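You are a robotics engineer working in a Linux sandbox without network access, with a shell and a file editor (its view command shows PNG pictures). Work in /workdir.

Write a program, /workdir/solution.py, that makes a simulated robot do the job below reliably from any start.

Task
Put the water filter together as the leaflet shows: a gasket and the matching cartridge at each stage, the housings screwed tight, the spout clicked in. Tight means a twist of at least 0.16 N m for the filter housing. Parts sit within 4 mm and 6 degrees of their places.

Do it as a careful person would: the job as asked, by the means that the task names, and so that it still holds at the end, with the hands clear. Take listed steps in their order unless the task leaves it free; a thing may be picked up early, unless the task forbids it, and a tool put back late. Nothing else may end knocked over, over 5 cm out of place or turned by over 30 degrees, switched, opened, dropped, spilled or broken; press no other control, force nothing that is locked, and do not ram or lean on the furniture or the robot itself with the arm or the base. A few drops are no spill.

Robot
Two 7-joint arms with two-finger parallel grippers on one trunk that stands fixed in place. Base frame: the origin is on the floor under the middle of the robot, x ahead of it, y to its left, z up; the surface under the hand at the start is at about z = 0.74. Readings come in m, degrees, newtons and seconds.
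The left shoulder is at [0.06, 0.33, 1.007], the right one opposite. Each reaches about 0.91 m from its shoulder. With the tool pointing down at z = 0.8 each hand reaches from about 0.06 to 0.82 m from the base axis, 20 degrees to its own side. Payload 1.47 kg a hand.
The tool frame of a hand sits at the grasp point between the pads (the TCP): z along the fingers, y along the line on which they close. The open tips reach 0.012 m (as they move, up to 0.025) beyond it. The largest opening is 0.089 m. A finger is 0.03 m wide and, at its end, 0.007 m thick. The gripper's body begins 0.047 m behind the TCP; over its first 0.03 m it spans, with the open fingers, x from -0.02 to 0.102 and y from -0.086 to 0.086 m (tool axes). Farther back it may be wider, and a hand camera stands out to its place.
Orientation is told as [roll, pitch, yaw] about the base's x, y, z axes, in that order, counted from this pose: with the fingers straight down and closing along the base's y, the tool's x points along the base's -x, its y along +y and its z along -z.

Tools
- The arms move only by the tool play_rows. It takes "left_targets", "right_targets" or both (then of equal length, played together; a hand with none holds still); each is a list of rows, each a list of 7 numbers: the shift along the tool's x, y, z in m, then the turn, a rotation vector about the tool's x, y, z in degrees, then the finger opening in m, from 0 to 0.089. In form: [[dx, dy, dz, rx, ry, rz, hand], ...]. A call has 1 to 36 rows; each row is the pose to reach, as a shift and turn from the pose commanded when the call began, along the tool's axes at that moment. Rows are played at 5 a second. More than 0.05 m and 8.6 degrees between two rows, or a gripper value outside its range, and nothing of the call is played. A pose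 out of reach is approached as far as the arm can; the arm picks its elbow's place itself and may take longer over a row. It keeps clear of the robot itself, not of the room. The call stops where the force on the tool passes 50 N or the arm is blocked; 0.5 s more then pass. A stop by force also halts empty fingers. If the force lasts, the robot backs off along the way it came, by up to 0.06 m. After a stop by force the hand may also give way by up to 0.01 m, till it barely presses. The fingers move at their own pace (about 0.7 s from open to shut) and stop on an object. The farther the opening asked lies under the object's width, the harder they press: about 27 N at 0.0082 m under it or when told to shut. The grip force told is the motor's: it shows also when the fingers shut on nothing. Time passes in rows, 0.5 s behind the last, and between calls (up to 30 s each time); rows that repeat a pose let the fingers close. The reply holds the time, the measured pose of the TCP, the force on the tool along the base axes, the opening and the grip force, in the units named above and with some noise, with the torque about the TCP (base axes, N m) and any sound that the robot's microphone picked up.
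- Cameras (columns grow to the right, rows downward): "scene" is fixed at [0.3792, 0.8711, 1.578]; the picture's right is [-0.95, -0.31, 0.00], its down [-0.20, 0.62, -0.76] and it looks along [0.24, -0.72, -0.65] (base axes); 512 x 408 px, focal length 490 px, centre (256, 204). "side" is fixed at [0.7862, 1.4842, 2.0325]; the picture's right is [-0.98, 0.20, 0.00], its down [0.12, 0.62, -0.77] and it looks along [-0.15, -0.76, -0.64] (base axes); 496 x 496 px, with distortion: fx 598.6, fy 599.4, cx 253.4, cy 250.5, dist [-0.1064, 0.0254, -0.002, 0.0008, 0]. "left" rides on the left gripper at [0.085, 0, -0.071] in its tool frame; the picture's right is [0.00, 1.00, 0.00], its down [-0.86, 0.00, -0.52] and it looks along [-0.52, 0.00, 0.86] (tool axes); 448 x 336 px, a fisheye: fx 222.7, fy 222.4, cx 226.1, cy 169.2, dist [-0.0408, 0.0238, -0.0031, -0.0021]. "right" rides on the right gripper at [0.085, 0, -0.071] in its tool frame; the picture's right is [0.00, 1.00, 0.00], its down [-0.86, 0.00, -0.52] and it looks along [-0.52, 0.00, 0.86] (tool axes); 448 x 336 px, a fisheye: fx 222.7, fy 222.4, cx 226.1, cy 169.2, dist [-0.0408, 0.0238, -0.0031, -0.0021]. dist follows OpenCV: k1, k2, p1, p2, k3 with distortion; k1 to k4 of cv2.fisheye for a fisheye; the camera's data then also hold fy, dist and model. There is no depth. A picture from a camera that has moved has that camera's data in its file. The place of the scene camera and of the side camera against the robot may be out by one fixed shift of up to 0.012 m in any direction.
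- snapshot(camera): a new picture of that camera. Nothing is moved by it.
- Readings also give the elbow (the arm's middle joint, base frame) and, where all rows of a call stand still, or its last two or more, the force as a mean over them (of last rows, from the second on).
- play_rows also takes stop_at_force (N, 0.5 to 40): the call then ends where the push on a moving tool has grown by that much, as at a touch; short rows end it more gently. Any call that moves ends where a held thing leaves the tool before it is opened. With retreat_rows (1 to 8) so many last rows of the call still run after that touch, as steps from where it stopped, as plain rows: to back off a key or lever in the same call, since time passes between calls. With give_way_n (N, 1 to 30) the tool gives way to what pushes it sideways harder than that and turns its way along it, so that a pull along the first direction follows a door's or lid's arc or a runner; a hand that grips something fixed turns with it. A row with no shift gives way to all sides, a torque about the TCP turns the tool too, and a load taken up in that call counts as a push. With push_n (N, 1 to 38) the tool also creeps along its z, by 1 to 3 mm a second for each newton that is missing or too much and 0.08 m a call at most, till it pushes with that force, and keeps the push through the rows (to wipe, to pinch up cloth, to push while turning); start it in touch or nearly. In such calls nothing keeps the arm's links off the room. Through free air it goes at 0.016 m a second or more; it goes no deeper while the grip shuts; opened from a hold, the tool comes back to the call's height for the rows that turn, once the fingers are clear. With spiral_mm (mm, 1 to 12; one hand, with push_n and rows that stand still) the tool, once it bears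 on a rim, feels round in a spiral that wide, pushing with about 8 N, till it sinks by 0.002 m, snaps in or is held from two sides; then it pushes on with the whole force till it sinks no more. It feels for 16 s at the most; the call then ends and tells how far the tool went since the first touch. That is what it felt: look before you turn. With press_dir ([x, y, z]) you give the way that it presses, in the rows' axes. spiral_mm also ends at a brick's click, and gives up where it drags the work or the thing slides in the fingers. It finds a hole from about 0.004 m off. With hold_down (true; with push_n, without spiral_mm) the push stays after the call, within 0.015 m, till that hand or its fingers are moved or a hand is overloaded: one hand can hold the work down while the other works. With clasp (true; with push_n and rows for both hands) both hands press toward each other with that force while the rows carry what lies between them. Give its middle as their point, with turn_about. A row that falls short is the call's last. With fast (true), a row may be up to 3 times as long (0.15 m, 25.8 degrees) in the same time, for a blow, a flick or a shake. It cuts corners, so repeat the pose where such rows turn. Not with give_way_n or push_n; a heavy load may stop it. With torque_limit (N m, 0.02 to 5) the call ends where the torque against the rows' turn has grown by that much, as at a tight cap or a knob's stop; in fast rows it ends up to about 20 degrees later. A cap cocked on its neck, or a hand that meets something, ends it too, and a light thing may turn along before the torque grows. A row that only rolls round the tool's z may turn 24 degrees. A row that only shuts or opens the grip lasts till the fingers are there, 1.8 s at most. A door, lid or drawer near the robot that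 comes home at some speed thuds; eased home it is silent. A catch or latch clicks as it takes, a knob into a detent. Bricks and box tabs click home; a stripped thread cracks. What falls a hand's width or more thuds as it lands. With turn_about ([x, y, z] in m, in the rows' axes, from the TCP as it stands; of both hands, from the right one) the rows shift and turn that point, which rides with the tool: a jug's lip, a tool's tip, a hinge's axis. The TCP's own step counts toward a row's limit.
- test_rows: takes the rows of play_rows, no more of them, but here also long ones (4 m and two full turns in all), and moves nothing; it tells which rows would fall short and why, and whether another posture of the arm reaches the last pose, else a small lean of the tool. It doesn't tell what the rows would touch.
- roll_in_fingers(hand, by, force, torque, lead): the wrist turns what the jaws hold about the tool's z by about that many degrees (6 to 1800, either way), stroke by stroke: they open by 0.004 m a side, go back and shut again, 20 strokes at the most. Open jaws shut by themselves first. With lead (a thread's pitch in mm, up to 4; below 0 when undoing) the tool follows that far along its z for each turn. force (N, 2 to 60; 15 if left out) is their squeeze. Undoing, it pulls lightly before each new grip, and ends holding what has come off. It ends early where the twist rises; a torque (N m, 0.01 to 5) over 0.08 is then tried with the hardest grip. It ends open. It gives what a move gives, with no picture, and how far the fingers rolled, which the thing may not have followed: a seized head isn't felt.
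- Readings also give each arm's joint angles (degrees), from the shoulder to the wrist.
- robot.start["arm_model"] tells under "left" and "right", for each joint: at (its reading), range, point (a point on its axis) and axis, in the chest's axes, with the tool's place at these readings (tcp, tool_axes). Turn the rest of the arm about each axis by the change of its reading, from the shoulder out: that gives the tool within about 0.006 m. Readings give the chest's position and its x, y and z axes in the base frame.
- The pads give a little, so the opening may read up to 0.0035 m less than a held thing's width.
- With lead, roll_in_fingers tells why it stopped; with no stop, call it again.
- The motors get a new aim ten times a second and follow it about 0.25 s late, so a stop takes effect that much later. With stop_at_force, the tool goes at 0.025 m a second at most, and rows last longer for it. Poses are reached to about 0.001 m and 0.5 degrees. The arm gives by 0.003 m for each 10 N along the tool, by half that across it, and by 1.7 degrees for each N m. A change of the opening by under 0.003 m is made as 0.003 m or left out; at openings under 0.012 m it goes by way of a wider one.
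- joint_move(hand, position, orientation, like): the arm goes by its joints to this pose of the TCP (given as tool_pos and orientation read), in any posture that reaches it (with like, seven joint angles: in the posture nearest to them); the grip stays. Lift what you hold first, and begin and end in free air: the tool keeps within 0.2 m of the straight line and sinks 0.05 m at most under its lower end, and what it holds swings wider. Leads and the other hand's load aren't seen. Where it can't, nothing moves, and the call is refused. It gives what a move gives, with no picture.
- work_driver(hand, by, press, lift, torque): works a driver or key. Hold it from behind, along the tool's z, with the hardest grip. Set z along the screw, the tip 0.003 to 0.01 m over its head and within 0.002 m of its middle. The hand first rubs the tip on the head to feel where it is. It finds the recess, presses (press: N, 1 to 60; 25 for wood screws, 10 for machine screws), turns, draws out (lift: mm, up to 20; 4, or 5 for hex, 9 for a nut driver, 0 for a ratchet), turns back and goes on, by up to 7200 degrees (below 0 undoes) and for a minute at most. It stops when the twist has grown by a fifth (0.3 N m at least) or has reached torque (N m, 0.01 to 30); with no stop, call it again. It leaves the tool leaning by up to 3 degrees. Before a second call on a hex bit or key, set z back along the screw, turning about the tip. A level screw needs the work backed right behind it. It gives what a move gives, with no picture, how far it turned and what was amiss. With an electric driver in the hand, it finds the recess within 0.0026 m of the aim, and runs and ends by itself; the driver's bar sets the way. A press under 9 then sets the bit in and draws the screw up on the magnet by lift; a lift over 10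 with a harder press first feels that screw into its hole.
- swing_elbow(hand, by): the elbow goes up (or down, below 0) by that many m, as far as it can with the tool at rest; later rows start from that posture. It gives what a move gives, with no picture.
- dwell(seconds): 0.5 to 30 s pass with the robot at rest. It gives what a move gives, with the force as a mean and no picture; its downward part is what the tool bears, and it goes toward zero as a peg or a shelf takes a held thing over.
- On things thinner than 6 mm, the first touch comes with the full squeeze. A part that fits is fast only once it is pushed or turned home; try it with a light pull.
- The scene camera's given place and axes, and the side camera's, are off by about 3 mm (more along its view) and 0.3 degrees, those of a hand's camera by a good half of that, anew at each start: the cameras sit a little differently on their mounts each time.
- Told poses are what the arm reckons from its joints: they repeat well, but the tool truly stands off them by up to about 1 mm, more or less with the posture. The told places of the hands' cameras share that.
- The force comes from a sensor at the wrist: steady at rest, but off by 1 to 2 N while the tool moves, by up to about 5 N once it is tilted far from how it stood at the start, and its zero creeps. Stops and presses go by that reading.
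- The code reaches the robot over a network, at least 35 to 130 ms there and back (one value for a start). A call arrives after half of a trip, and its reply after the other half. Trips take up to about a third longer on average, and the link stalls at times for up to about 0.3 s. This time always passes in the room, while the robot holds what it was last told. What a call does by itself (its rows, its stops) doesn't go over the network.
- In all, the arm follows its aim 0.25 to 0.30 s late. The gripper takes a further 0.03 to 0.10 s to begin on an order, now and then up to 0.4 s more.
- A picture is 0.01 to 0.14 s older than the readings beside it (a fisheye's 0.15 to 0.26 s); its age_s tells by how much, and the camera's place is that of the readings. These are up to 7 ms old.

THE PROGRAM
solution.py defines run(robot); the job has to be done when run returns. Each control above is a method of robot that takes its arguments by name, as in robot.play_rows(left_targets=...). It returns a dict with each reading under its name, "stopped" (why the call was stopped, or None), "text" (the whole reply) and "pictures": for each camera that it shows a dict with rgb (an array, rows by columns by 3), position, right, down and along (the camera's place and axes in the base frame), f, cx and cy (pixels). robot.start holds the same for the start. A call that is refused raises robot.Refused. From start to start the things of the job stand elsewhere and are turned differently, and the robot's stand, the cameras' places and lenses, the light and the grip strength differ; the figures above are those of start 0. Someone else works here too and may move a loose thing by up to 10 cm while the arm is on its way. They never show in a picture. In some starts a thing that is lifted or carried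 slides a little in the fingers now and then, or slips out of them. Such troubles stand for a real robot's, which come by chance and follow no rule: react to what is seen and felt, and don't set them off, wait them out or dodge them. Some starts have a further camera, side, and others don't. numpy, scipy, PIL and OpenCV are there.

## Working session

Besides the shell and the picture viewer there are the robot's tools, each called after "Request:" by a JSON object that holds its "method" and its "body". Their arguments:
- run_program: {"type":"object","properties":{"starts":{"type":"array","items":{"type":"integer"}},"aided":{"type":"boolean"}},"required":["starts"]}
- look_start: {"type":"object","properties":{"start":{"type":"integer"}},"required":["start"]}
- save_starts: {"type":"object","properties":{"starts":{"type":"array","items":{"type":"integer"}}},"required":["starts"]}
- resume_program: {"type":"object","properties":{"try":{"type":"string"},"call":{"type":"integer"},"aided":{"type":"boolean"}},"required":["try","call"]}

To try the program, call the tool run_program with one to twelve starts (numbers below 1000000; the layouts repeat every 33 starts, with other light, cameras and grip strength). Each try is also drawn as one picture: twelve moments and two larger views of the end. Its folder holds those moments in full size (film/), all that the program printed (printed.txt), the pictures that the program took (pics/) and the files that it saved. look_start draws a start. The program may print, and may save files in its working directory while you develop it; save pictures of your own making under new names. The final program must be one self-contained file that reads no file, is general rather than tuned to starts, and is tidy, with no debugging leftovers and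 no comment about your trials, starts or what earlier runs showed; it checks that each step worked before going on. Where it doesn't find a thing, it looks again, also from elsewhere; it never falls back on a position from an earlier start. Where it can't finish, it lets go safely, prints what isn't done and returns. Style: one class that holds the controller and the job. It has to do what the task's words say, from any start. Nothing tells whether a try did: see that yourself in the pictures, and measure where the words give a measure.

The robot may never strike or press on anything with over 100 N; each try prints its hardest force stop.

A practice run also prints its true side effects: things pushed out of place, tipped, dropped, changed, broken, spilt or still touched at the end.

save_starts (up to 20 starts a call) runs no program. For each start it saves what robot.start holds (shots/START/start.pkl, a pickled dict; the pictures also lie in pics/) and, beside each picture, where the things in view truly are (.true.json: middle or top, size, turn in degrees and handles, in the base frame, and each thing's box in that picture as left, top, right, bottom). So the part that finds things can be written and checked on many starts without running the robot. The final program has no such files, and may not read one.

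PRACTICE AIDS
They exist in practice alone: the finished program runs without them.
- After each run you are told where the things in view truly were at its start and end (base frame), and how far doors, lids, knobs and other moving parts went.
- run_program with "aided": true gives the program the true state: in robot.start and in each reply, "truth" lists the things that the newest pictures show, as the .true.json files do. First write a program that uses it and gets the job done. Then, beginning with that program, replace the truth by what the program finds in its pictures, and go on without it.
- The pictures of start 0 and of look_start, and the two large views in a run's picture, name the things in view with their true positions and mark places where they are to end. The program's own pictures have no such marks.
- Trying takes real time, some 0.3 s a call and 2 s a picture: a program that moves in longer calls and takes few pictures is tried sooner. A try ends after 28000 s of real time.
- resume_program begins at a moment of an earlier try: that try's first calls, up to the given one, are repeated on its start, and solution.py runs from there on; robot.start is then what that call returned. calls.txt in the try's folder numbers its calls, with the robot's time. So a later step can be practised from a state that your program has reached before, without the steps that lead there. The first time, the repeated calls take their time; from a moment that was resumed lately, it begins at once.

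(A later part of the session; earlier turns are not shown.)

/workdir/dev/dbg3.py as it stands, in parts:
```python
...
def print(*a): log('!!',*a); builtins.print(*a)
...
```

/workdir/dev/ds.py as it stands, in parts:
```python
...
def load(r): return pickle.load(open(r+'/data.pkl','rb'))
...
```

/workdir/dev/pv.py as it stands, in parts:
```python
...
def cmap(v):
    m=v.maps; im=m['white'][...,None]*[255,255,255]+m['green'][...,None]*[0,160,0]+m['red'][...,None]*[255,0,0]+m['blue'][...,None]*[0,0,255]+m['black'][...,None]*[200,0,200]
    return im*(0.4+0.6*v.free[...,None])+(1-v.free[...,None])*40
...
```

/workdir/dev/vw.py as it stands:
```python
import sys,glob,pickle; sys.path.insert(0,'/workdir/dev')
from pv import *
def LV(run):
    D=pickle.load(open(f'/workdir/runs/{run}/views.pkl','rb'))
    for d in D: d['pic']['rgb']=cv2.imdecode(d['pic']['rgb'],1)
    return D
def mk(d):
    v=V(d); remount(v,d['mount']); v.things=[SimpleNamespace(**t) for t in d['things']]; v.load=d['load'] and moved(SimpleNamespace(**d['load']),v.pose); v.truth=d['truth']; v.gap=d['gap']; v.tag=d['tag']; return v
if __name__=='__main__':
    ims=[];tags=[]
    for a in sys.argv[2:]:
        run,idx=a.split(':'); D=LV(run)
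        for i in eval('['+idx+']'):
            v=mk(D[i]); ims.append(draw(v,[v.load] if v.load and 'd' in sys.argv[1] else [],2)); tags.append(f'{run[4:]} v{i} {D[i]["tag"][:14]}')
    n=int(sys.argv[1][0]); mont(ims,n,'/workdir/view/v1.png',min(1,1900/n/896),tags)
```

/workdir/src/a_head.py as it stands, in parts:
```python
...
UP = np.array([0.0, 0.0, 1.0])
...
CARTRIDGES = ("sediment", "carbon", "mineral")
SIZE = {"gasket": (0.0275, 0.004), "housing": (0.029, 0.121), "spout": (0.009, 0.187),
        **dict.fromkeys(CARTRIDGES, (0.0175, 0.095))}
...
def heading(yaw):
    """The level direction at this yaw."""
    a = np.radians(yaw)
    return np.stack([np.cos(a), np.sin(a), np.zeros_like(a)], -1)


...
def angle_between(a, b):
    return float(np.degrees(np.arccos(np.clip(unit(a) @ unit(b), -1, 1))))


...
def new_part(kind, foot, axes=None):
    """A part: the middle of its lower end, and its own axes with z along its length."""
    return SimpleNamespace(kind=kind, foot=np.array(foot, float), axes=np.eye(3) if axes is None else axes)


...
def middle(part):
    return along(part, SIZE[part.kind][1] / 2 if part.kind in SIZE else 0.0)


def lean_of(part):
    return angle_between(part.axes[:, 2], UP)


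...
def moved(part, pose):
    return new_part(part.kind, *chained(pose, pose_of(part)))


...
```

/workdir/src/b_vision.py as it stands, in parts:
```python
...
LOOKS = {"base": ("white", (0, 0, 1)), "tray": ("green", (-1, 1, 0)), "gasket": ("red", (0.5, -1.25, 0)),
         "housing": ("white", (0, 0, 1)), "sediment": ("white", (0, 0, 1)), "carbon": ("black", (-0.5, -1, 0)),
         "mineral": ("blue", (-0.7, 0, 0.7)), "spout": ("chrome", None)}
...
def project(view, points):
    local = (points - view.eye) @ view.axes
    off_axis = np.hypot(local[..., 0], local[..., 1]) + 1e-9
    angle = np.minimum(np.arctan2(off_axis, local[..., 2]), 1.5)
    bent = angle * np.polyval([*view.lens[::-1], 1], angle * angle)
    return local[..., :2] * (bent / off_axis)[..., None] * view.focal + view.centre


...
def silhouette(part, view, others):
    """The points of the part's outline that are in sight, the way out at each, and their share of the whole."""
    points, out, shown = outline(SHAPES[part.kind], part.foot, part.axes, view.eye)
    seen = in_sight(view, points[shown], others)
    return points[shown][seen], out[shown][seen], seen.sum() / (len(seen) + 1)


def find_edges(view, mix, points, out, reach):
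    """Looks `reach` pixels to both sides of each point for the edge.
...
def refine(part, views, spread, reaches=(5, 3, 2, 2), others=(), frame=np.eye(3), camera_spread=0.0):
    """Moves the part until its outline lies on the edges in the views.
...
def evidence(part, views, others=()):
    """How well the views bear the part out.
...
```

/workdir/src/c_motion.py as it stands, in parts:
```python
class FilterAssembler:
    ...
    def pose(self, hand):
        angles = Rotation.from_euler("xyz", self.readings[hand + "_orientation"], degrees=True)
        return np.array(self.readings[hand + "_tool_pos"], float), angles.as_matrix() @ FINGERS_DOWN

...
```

```bash
cd /workdir; head -22 runs/025_start116/log.txt | cut -c1-150; python3 dev/vw.py 3 025_start116:15,16,17,33,38,40
```

```text
0/0 survey() cpu 0
     v0 base OK 1 ev 0.98 0.98 0.97 [644.5 -111.7 740.0] err [-0.5 0.3 0.0] tilt 0.0/0 yaw 0.1/0.0
     v5 base OK 6 ev 0.98 0.99 0.98 [644.7 -112.8 740.0] err [-0.3 -0.8 0.0] tilt 0.0/0 yaw 0.0/0.0
   33/20 scan (-0.35,) {}
     v9 base OK 1 ev 0.97 0.97 0.94 [647.2 -106.5 740.0] err [2.2 5.5 0.0] tilt 0.0/0 yaw 0.7/0.0
     v14 base OK 6 ev 0.97 0.93 0.92 [643.7 -112.3 740.0] err [-1.3 -0.3 0.0] tilt 0.0/0 yaw 0.2/0.0
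   72/48 scan (0.35,) {}
     v17 tray OK 3 ev 0.99 0.76 0.74 [704.0 215.5 740.0] err [-1.0 -0.5 0.0] tilt 0.0/0 yaw 0.1/0.0
     v17 tray OK 3 ev 0.99 0.73 0.64 [718.6 -450.7 740.0] err [13.6 -666.7 0.0] tilt 0.0/0 yaw -4.7/0.0
     v17 housing OK 3 ev 0.99 0.65 0.63 [755.4 -365.5 804.5] err [-0.6 -0.5 0.5] tilt 0.0/0
     v17 housing OK 3 ev 0.99 0.76 0.56 [741.1 -541.0 804.5] err [0.1 0.0 0.5] tilt 0.0/0
     v17 housing OK 3 ev 0.99 0.69 0.54 [748.1 -453.1 804.5] err [-0.9 -0.1 0.5] tilt 0.0/0
     v17 gasket OK 3 ev 0.99 0.75 1.00 [662.5 128.7 755.0] err [-0.5 0.7 -0.0] tilt 0.0/0
     v17 gasket OK 3 ev 0.99 0.75 0.99 [662.3 216.0 755.0] err [-0.7 -0.0 -0.0] tilt 0.0/0
     v17 gasket OK 3 ev 0.99 0.59 0.95 [663.3 307.9 746.0] err [0.3 3.9 -9.0] tilt 0.0/0
     v17 sediment OK 3 ev 0.98 0.90 0.90 [727.0 212.6 791.5] err [-1.0 -0.4 0.5] tilt 0.0/0
     v17 carbon NO 3 ev 0.98 0.91 0.38 [745.5 128.8 791.5] err [-1.5 0.8 0.5] tilt 0.0/0
     v17 carbon NO 3 ev 0.98 0.35 0.21 [774.8 118.1 760.0] err [27.8 -9.9 -31.0] tilt 90.5/0
     v17 carbon NO 3 ev 0.98 0.26 0.16 [779.5 126.2 759.3] err [32.5 -1.8 -31.7] tilt 89.9/0
     v17 carbon NO 3 ev 0.98 0.26 0.10 [775.5 130.1 760.7] err [28.5 2.1 -30.3] tilt 89.3/0
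     v17 mineral OK 3 ev 0.98 0.86 0.90 [730.4 273.1 791.5] err [-1.6 -0.9 0.5] tilt 0.0/0
     v17 spout OK 3 ev 0.99 0.57 0.33 [670.6 -402.5 836.8] err [-0.2 0.1 -0.9] tilt 1.5/2 yaw -5.4/-5.0
```

View /workdir/view/v1.png

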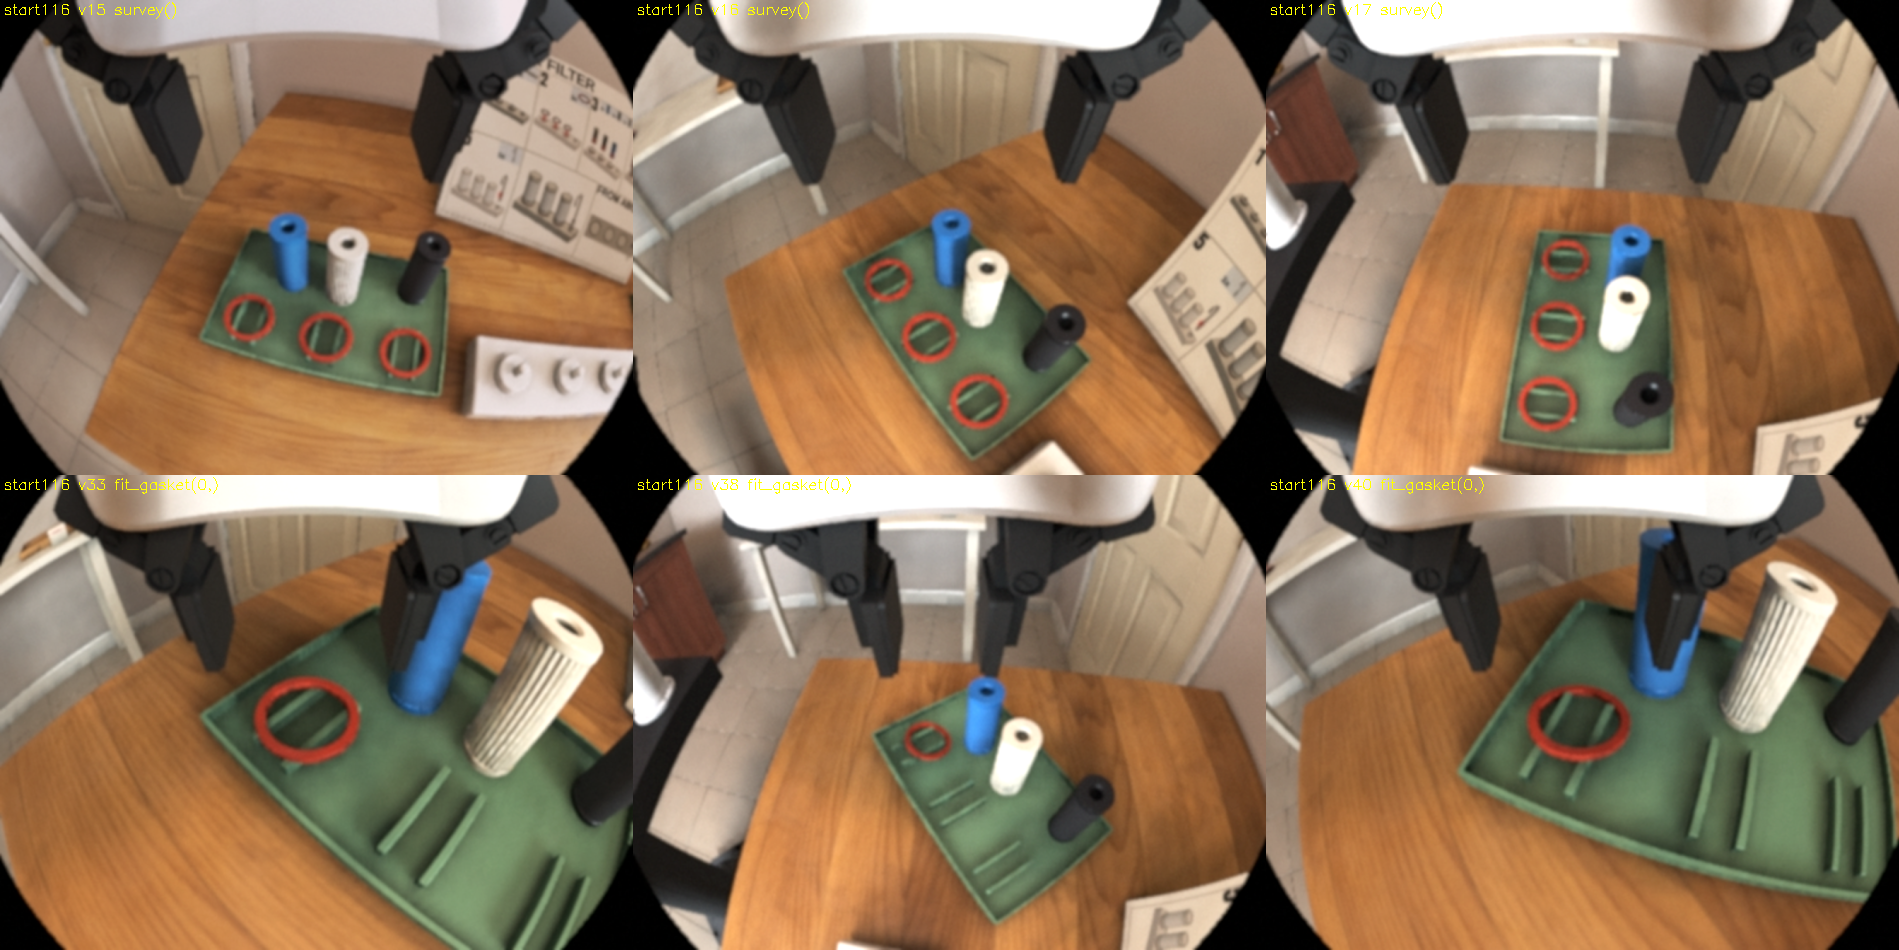

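```bash
cd /workdir; ls runs | tr '\n' ' '; cat > dev/q1.py <<'E'
from vw import *
D=LV('025_start101')
def circ(im,v,part,r,z,sc,o,col):
    P=part.foot+(r*heading(np.arange(0,360,9.0))+z*UP)@part.axes.T
    for u in project(v,P): cv2.circle(im,tuple(int(round(x*16)) for x in (u-o+0.5)*sc-0.5),16,col,-1,cv2.LINE_AA,4)
ims=[]
for run,i in (('025_start101',54),('025_start101',53),('025_start101',77)):
    v=mk(LV(run)[i]); T=[t for t in v.truth if 'housing' in t['name']]
    t=min(T,key=lambda t:np.linalg.norm(np.array(t['centre'])-v.pose[0])); p=new_part('housing',np.array(t['centre'])-0.060*UP)
    refine(p,[v],(.002,.002,.0002,1,1,0))
    c=project(v,middle(p)); o=np.clip((c-[80,100]).astype(int),0,[448-160,336-200]); sc=4
    im=cv2.resize(np.clip(v.rgb[o[1]:o[1]+200,o[0]:o[0]+160]*1.3,0,255).astype(np.uint8),None,fx=sc,fy=sc,interpolation=cv2.INTER_CUBIC)
    raw=im.copy()
    circ(im,v,p,0.0265,0.120,sc,o,(0,255,255)); circ(im,v,p,0.0285,0.103,sc,o,(255,0,255)); circ(im,v,p,0.029,0.0145,sc,o,(0,255,0)); circ(im,v,p,0.0235,0.0145,sc,o,(255,0,0)); circ(im,v,p,0.0235,0.001,sc,o,(0,0,255))
    ims.append(np.vstack([raw[::-1,::-1],im[::-1,::-1]]))
cv2.imwrite('/workdir/view/v1.png',np.hstack(ims)[...,::-1])
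E
cd dev; python3 q1.py
```

```text
003_start0 004_start0 005_start0 006_start0 006_start1 007_start0 008_start0 008_start6 009_start0 009_start6 010_start0 010_start17 011_start0 011_start6 012_start0 013_start0 014_start0 015_start0 016_start0 017_start0 018_start0 019_start1 019_start17 019_start8 020_start13 020_start17 020_start2 020_start8 021_start10 021_start13 021_start14 021_start17 021_start18 021_start28 021_start3 021_start30 021_start31 021_start4 021_start5 021_start8 022_start0 022_start17 022_start2 022_start30 023_start0 023_start17 023_start30 023_start41 023_start45 023_start51 024_start107 024_start140 024_start30 024_start51 024_start83 025_start100 025_start101 025_start102 025_start104 025_start108 025_start112 025_start116 025_start120 025_start127 025_start129 025_start130 025_start131 
```

View /workdir/view/v1.png

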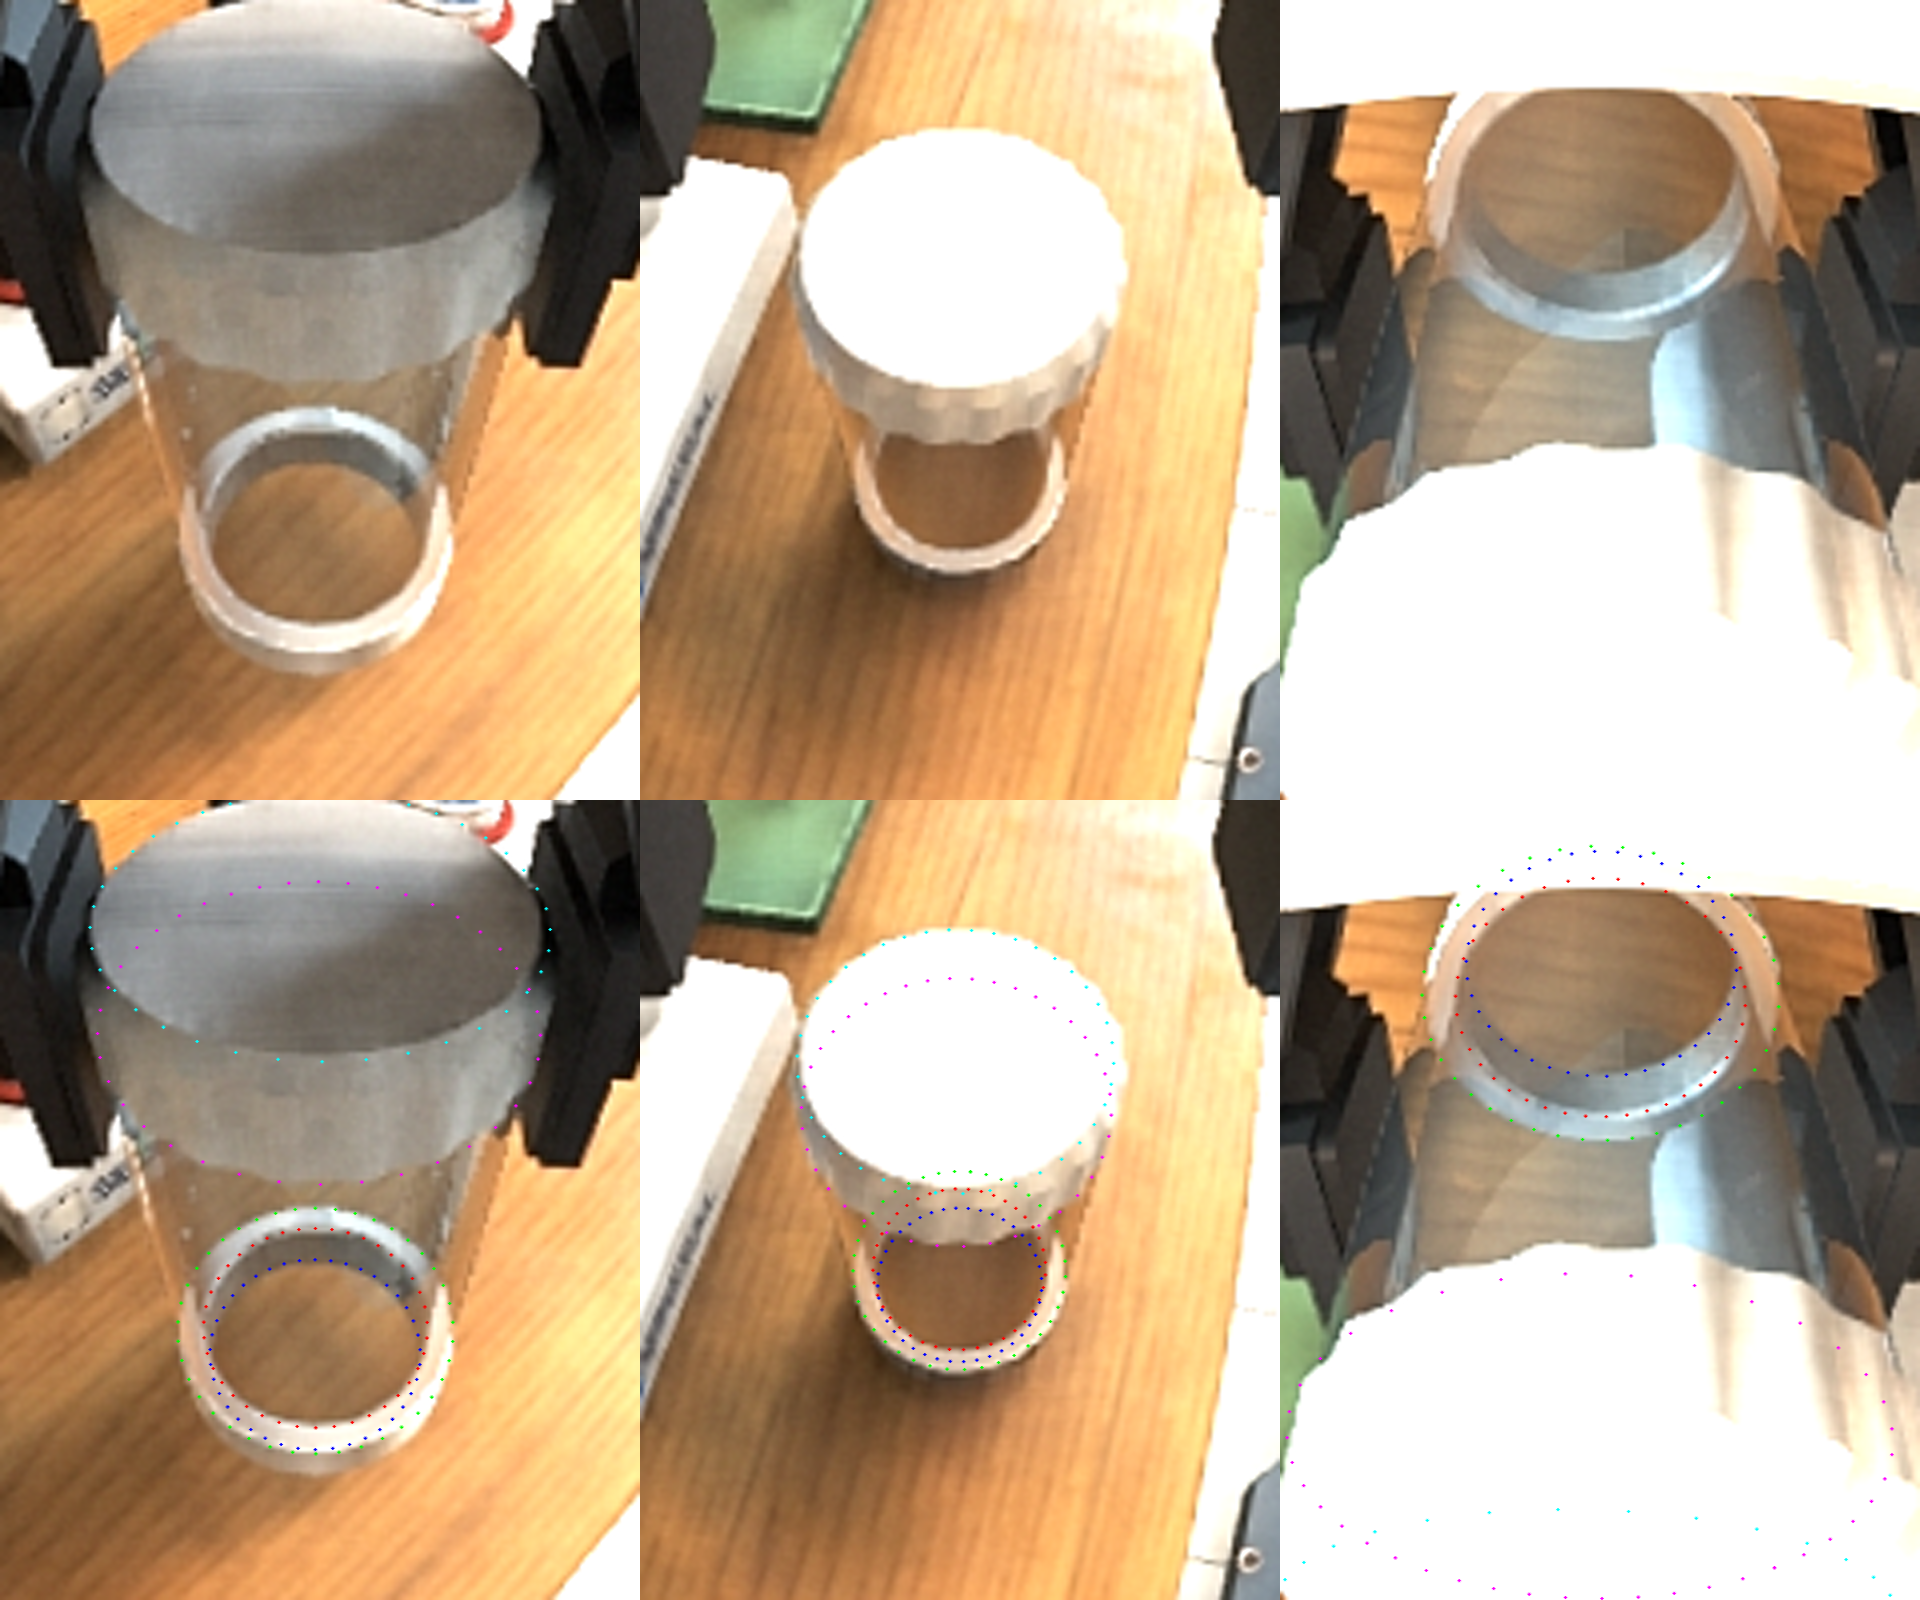

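```bash
cd /workdir; cat > dev/mkds.py <<'E'
# collects views with truth from the logged runs into one light dataset
import glob,pickle,sys
out=[]
for f in sorted(glob.glob('/workdir/runs/0[2-9]*/views.pkl')):
    run=f.split('/')[-2]
    if int(run[:3])<22: continue
    D=pickle.load(open(f,'rb'))
    for i,d in enumerate(D):
        if d.get('truth') and 'mount' in d: d['id']=run+':%d'%i; out.append(d)
pickle.dump(out,open('/workdir/dev/all.pkl','wb')); print(len(out))
E
python3 dev/mkds.py; cat > dev/al.py <<'E'
from vw import *
import pv
ALL=pickle.load(open('/workdir/dev/all.pkl','rb'))
def MK(d):
    d=dict(d); d['pic']=dict(d['pic']); d['pic']['rgb']=cv2.imdecode(d['pic']['rgb'],1); v=mk(d); v.id=d['id']; return v
def near(truth,kind,c):
    T=[t for t in truth if kind in t['name']]
    return min(T,key=lambda t:np.linalg.norm(np.array(t['centre'])-c)) if T else None
def mm(v): return '['+' '.join('%.1f'%(1000*x) for x in np.atleast_1d(v))+']'
E
cat > dev/q2.py <<'E'
from al import *
import collections
C=collections.Counter()
for d in ALL:
    if d['load']:
        p=moved(SimpleNamespace(**d['load']),d['pose']); t=near(d['truth'],p.kind,middle(p)); C[p.kind]+=1
        if t and p.kind not in('gasket','spout'):
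            e=np.array(t['centre'])-middle(p)
            if np.linalg.norm(e)>0.003 and not d['id'].startswith('025_start101:[6-9]'): print(d['id'],d['tag'],p.kind,mm(e),'tool',mm(e@d['pose'][1]),'tilt',t['tilt'],'%.0f'%lean_of(p),'lean %.0f'%angle_between(d['pose'][1][:,2],-UP),'z %.3f'%p.foot[2])
print(C)
E
cd dev; python3 q2.py
```

```text
2288
025_start100:45 fit_cartridge(2,) mineral [0.6 2.1 2.3] tool [2.1 0.0 -2.3] tilt 2 0 lean 2 z 0.821
025_start100:60 fit_housing(0,) housing [0.4 1.0 2.9] tool [1.7 -0.7 -2.5] tilt 0 0 lean 17 z 0.896
025_start100:64 fit_housing(0,) housing [0.8 -1.3 3.7] tool [1.5 -0.4 -3.7] tilt 0 0 lean 0 z 0.764
025_start100:83 fit_housing(2,) housing [-0.9 1.4 -5.7] tool [1.6 0.3 5.7] tilt 0 0 lean 0 z 0.896
025_start101:62 fit_housing(1,) housing [0.7 -0.4 -13.9] tool [-4.2 0.8 13.3] tilt 0 0 lean 18 z 0.895
025_start101:63 fit_housing(1,) housing [-12.5 -12.7 3.6] tool [-15.7 0.3 -9.0] tilt 50 0 lean 19 z 0.765
025_start101:65 fit_housing(1,) housing [-13.0 -13.3 3.4] tool [-16.5 0.4 -9.1] tilt 50 0 lean 19 z 0.895
025_start101:66 fit_housing(1,) housing [14.7 -0.2 12.0] tool [-16.9 -0.1 -8.7] tilt 80 30 lean 12 z 0.948
025_start101:67 fit_housing(1,) housing [19.1 -1.2 3.6] tool [-17.0 -1.1 -9.4] tilt 50 0 lean 18 z 0.763
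025_start102:49 fit_cartridge(1,) carbon [0.4 0.2 6.4] tool [0.6 0.5 -6.4] tilt 3 0 lean 3 z 0.822
025_start108:62 fit_housing(0,) housing [1.9 0.8 -3.4] tool [-0.5 0.3 3.9] tilt 1 0 lean 24 z 0.896
025_start108:77 fit_housing(2,) housing [1.1 2.1 -5.6] tool [2.2 -0.7 5.6] tilt 1 0 lean 0 z 0.896
025_start120:73 fit_housing(2,) housing [-0.5 -0.8 -23.3] tool [-0.9 0.2 23.3] tilt 1 0 lean 0 z 0.765
025_start120:74 fit_housing(2,) housing [-12.2 -13.4 -19.4] tool [-18.0 1.1 19.6] tilt 18 0 lean 1 z 0.896
025_start120:75 fit_housing(2,) housing [-26.0 -25.3 -10.4] tool [-36.2 -0.2 10.6] tilt 40 0 lean 0 z 0.766
025_start120:77 fit_housing(2,) housing [-23.9 -23.9 -12.2] tool [-33.8 0.3 12.4] tilt 37 0 lean 0 z 0.897
025_start120:78 fit_housing(2,) housing [-24.8 -25.8 -10.7] tool [-35.8 0.7 10.9] tilt 40 0 lean 0 z 0.764
025_start120:80 fit_housing(2,) housing [-25.0 -25.4 -10.3] tool [-35.6 0.2 10.4] tilt 40 0 lean 0 z 0.896
025_start120:81 fit_housing(2,) housing [-25.9 -26.2 -9.5] tool [-36.8 0.0 9.9] tilt 41 0 lean 1 z 0.765
025_start120:83 fit_housing(2,) housing [-21.3 -22.1 -13.9] tool [-30.6 0.4 14.2] tilt 33 0 lean 1 z 0.896
025_start120:84 fit_housing(2,) housing [-22.6 -22.4 -13.6] tool [-31.8 -0.1 13.6] tilt 34 0 lean 0 z 0.764
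025_start120:86 fit_housing(2,) housing [-21.9 -23.0 -13.6] tool [-31.7 0.9 13.6] tilt 34 0 lean 0 z 0.895
025_start120:87 fit_housing(2,) housing [-25.9 -26.6 -9.8] tool [-37.1 0.5 10.0] tilt 41 0 lean 0 z 0.765
025_start120:89 fit_housing(2,) housing [-26.1 -25.9 -9.8] tool [-36.7 -0.2 10.0] tilt 41 0 lean 0 z 0.896
025_start120:90 fit_housing(2,) housing [-25.5 -25.9 -10.1] tool [-36.3 0.3 10.3] tilt 41 0 lean 0 z 0.766
025_start120:92 fit_housing(2,) housing [-26.3 -26.0 -10.0] tool [-36.9 -0.2 10.2] tilt 40 0 lean 0 z 0.897
025_start120:93 fit_housing(2,) housing [-25.9 -25.5 -10.4] tool [-36.3 -0.3 10.6] tilt 40 0 lean 0 z 0.765
025_start120:95 fit_housing(2,) housing [-25.7 -26.1 -10.5] tool [-36.6 0.2 10.7] tilt 40 0 lean 0 z 0.896
025_start120:96 clear_hands() housing [-17.6 -31.5 -11.0] tool [-36.0 0.7 11.0] tilt 40 0 lean 0 z 0.766
025_start127:48 fit_cartridge(0,) sediment [-0.4 0.1 3.1] tool [0.0 -0.3 -3.1] tilt 5 0 lean 5 z 0.821
025_start127:80 fit_housing(2,) housing [3.5 3.0 10.0] tool [5.0 0.3 -9.8] tilt 3 0 lean 3 z 0.896
025_start127:81 fit_housing(2,) housing [2.7 2.4 11.0] tool [4.2 0.1 -10.8] tilt 3 0 lean 3 z 0.764
025_start127:82 fit_housing(2,) housing [2.6 1.9 10.4] tool [3.9 0.4 -10.2] tilt 4 0 lean 4 z 0.896
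025_start127:83 fit_housing(2,) housing [1.2 1.6 11.0] tool [2.6 -0.4 -10.9] tilt 1 0 lean 3 z 0.765
025_start127:84 fit_housing(2,) housing [1.4 1.4 9.9] tool [3.0 -0.0 -9.6] tilt 4 0 lean 6 z 0.897
025_start127:85 fit_housing(2,) housing [-0.1 0.1 9.7] tool [1.0 -0.1 -9.7] tilt 1 0 lean 6 z 0.766
025_start127:86 fit_housing(2,) housing [1.7 1.8 8.3] tool [3.5 -0.1 -8.0] tilt 2 0 lean 7 z 0.896
025_start127:87 fit_housing(2,) housing [1.7 1.8 8.2] tool [3.5 -0.1 -7.9] tilt 2 0 lean 7 z 0.765
025_start127:88 fit_housing(2,) housing [2.3 1.6 7.9] tool [3.9 0.4 -7.5] tilt 3 0 lean 8 z 0.896
025_start129:43 fit_cartridge(2,) mineral [-0.2 0.7 -3.8] tool [0.6 -0.4 3.8] tilt 1 0 lean 0 z 0.765
025_start129:55 fit_cartridge(0,) sediment [-0.9 0.6 3.3] tool [0.8 -0.5 -3.4] tilt 2 0 lean 2 z 0.822
025_start129:72 fit_housing(1,) housing [1.2 3.5 9.3] tool [4.2 -0.7 -9.1] tilt 4 0 lean 4 z 0.896
025_start131:62 fit_cartridge(0,) sediment [-2.2 -0.9 -19.6] tool [2.4 -0.3 19.6] tilt 0 0 lean 0 z 0.764
025_start131:63 fit_cartridge(0,) sediment [-0.1 -0.8 -7.9] tool [0.8 -0.7 7.9] tilt 4 0 lean 4 z 0.821
025_start131:64 fit_cartridge(0,) sediment [-1.0 -0.3 -7.1] tool [1.4 -0.0 7.0] tilt 2 0 lean 3 z 0.765
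025_start131:65 fit_cartridge(0,) sediment [0.9 -1.2 -7.1] tool [-0.1 -1.3 7.2] tilt 3 0 lean 4 z 0.822
025_start131:70 fit_housing(0,) housing [-1.3 -0.7 -5.8] tool [2.2 -0.6 5.5] tilt 1 0 lean 9 z 0.896
Counter({'gasket': 134, 'housing': 119, 'spout': 52, 'mineral': 27, 'sediment': 24, 'carbon': 23})
```

```bash
cd /workdir; cat > dev/q3.py <<'E'
# single-view evidence: true parts near the tool versus displaced guesses
from al import *
import sys
rng=np.random.default_rng(0)
def cases(kinds):
    for d in ALL:
        if d['load'] or d['oload'] if 'oload' in d else d['load']: continue
        if 'survey' in d['tag']: continue
        p,F=d['pose']
        for t in d['things']:
            pass
        for kind in kinds:
            t=near(d['truth'],kind,p+0.1*F[:,2])
            if not t: continue
            c=np.array(t['centre']); l=(c-p)@F
            if np.hypot(l[0],l[1])>0.05 or l[2]>0.22 or (kind not in d['tag'] and not(kind in CARTRIDGES and 'cartridge' in d['tag'])) or 'screw' in d['tag']: continue
            if t['tilt']<=2: part=new_part(kind,c-UP*SIZE[kind][1]/2)
            elif t['tilt']>85:
                K=[SimpleNamespace(**k) for k in d['things'] if k['kind']==kind]
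                K=[k for k in K if np.linalg.norm(middle(k)-c)<0.01]
                if not K: continue
                part=new_part(kind,c-K[0].axes[:,2]*SIZE[kind][1]/2,K[0].axes)
            else: continue
            yield d,part
def run(kinds,verbose=True):
    P=[];N=[]
    for d,part in cases(kinds):
        v=MK(d); others=[t for t in v.things if not(t.kind==part.kind and np.linalg.norm(middle(t)-middle(part))<0.02)]
        c=middle(part); q=new_part(part.kind,part.foot+np.r_[rng.normal(0,0.001,2),0],part.axes)
        sp=(0.003,0.003,0.0002,0,0,3*(lean_of(q)>45))
        refine(q,[v],sp,others=others); e=evidence(q,[v],others)
        P.append((*e,1000*np.linalg.norm(middle(q)-c),part.foot[2]>0.78,d['id']))
        for k in range(3):
            q=new_part(part.kind,part.foot+rng.uniform(0.012,0.06)*heading(rng.uniform(0,360)),part.axes)
            refine(q,[v],sp,others=others)
            t=near(v.truth,part.kind,middle(q))
            if np.linalg.norm(middle(q)-t['centre'])>0.005: N.append(evidence(q,[v],others))
    A=np.array([p[:5] for p in P],float); N=np.array(N)
    for name,S in (('free',A[A[:,4]==0]),('seated',A[A[:,4]==1])):
        if len(S): print(kinds,name,len(S),'edge',np.percentile(S[:,1],[0,3,10,50]),'con',np.percentile(S[:,2],[0,3,10,50]),'sum',np.percentile(S[:,1]+S[:,2],[0,3,10,50]),'err',np.percentile(S[:,3],[50,90,100]))
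    print('   neg',len(N),'edge',np.percentile(N[:,1],[50,90,97,100]),'con',np.percentile(N[:,2],[50,90,97,100]),'sum',np.percentile(N[:,1]+N[:,2],[50,90,97,100]))
    if verbose: print('   worst',[(p[5][4:],round(p[1],2),round(p[2],2)) for p in sorted(P,key=lambda p:p[1]+p[2])[:6]])
if __name__=='__main__':
    np.set_printoptions(precision=2)
    for k in sys.argv[1:]: run([k])
E
cd dev; time python3 q3.py housing carbon sediment mineral
```

```text
['housing'] free 118 edge [0.24 0.32 0.38 0.54] con [0.18 0.24 0.31 0.53] sum [0.52 0.58 0.75 1.06] err [0.96 1.71 2.78]
['housing'] seated 32 edge [0.22 0.25 0.31 0.56] con [0.15 0.21 0.25 0.45] sum [0.43 0.43 0.62 1.03] err [0.92 1.59 2.29]
   neg 449 edge [0.07 0.15 0.2  0.26] con [0.02 0.13 0.23 0.46] sum [0.09 0.26 0.38 0.68]
   worst [('start2:63', np.float64(0.28), np.float64(0.15)), ('start108:78', np.float64(0.22), np.float64(0.21)), ('start131:91', np.float64(0.28), np.float64(0.24)), ('start127:66', np.float64(0.35), np.float64(0.19)), ('start131:101', np.float64(0.31), np.float64(0.24)), ('start120:56', np.float64(0.24), np.float64(0.31))]
['carbon'] free 29 edge [0.55 0.65 0.81 0.93] con [0.22 0.48 0.65 0.84] sum [0.77 1.32 1.59 1.73] err [1.26 2.01 3.04]
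['carbon'] seated 11 edge [0.77 0.78 0.8  0.87] con [0.66 0.69 0.76 0.95] sum [1.56 1.58 1.63 1.75] err [1.02 1.73 2.31]
   neg 120 edge [0.1  0.24 0.36 0.51] con [0.01 0.19 0.28 0.4 ] sum [0.11 0.45 0.54 0.91]
   worst [('start104:47', np.float64(0.55), np.float64(0.22)), ('start100:47', np.float64(0.89), np.float64(0.53)), ('start108:53', np.float64(0.9), np.float64(0.66)), ('start102:46', np.float64(0.96), np.float64(0.63)), ('start127:39', np.float64(0.93), np.float64(0.66)), ('start131:56', np.float64(0.67), np.float64(0.93))]
['sediment'] free 27 edge [0.56 0.71 0.78 0.88] con [0.55 0.58 0.64 0.84] sum [1.38 1.39 1.48 1.67] err [1.2  2.26 3.42]
['sediment'] seated 15 edge [0.46 0.47 0.49 0.56] con [0.14 0.15 0.18 0.52] sum [0.66 0.67 0.68 1.12] err [1.33 1.9  1.96]
   neg 126 edge [0.09 0.23 0.28 0.4 ] con [0.01 0.15 0.33 0.37] sum [0.11 0.37 0.59 0.74]
   worst [('start127:49', np.float64(0.52), np.float64(0.14)), ('start2:48', np.float64(0.46), np.float64(0.22)), ('start30:48', np.float64(0.48), np.float64(0.21)), ('start129:56', np.float64(0.55), np.float64(0.16)), ('start127:50', np.float64(0.54), np.float64(0.37)), ('start129:57', np.float64(0.56), np.float64(0.4))]
['mineral'] free 32 edge [0.72 0.78 0.81 0.91] con [0.69 0.78 0.93 0.98] sum [1.67 1.7  1.77 1.88] err [1.3  1.81 2.75]
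['mineral'] seated 13 edge [0.7  0.7  0.73 0.91] con [0.85 0.87 0.91 0.98] sum [1.55 1.6  1.71 1.87] err [1.53 2.16 2.2 ]
   neg 133 edge [0.03 0.19 0.25 0.27] con [0.02 0.24 0.46 0.56] sum [0.06 0.42 0.71 0.82]
   worst [('start100:46', np.float64(0.7), np.float64(0.85)), ('start100:42', np.float64(0.98), np.float64(0.69)), ('start131:44', np.float64(0.7), np.float64(0.98)), ('start131:41', np.float64(0.72), np.float64(0.98)), ('start130:34', np.float64(0.8), np.float64(0.93)), ('start104:43', np.float64(0.78), np.float64(0.98))]
real	0m27.158s
user	0m26.797s
sys	0m0.528s
```

```bash
cd /workdir; cat > dev/q4.py <<'E'
from q3 import *
def show(ids,kinds,sc=3,W=110,H=130,cm=True):
    ims=[]
    for d,part in cases(kinds):
        if not any(d['id'].endswith(i) for i in ids): continue
        v=MK(d); others=[t for t in v.things if not(t.kind==part.kind and np.linalg.norm(middle(t)-middle(part))<0.02)]
        refine(part,[v],(0.003,0.003,0.0002,0,0,3*(lean_of(part)>45)),others=others)
        c=project(v,middle(part)); o=np.clip((c-[W/2,H/2]).astype(int),0,[448-W,336-H])
        crop=lambda a:cv2.resize(np.clip(a[o[1]:o[1]+H,o[0]:o[0]+W],0,255).astype(np.uint8),None,fx=sc,fy=sc,interpolation=cv2.INTER_CUBIC)
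        im=crop(v.rgb); P,out,_=silhouette(part,v,others); _,off,tr=find_edges(v,LOOKS[part.kind][1],P,out,2)
        for u,g in zip(project(v,P),tr*(abs(off)<1)): cv2.circle(im,tuple(int(round(x*16)) for x in (u-o+0.5)*sc-0.5),22,(0,255,0) if g>0.5 else (255,0,0),-1,cv2.LINE_AA,4)
        ims.append(np.vstack([im[::-1,::-1]]+([crop(cmap(v))[::-1,::-1]] if cm else [])))
    cv2.imwrite('/workdir/view/v1.png',np.hstack(ims)[...,::-1])
if __name__=='__main__': show(sys.argv[2:],sys.argv[1].split(','),W=106,H=150)
E
cd dev; python3 q4.py housing start2:63 start108:78 start131:91 start127:66 start131:101 start120:56
```

```text
(no output)
```

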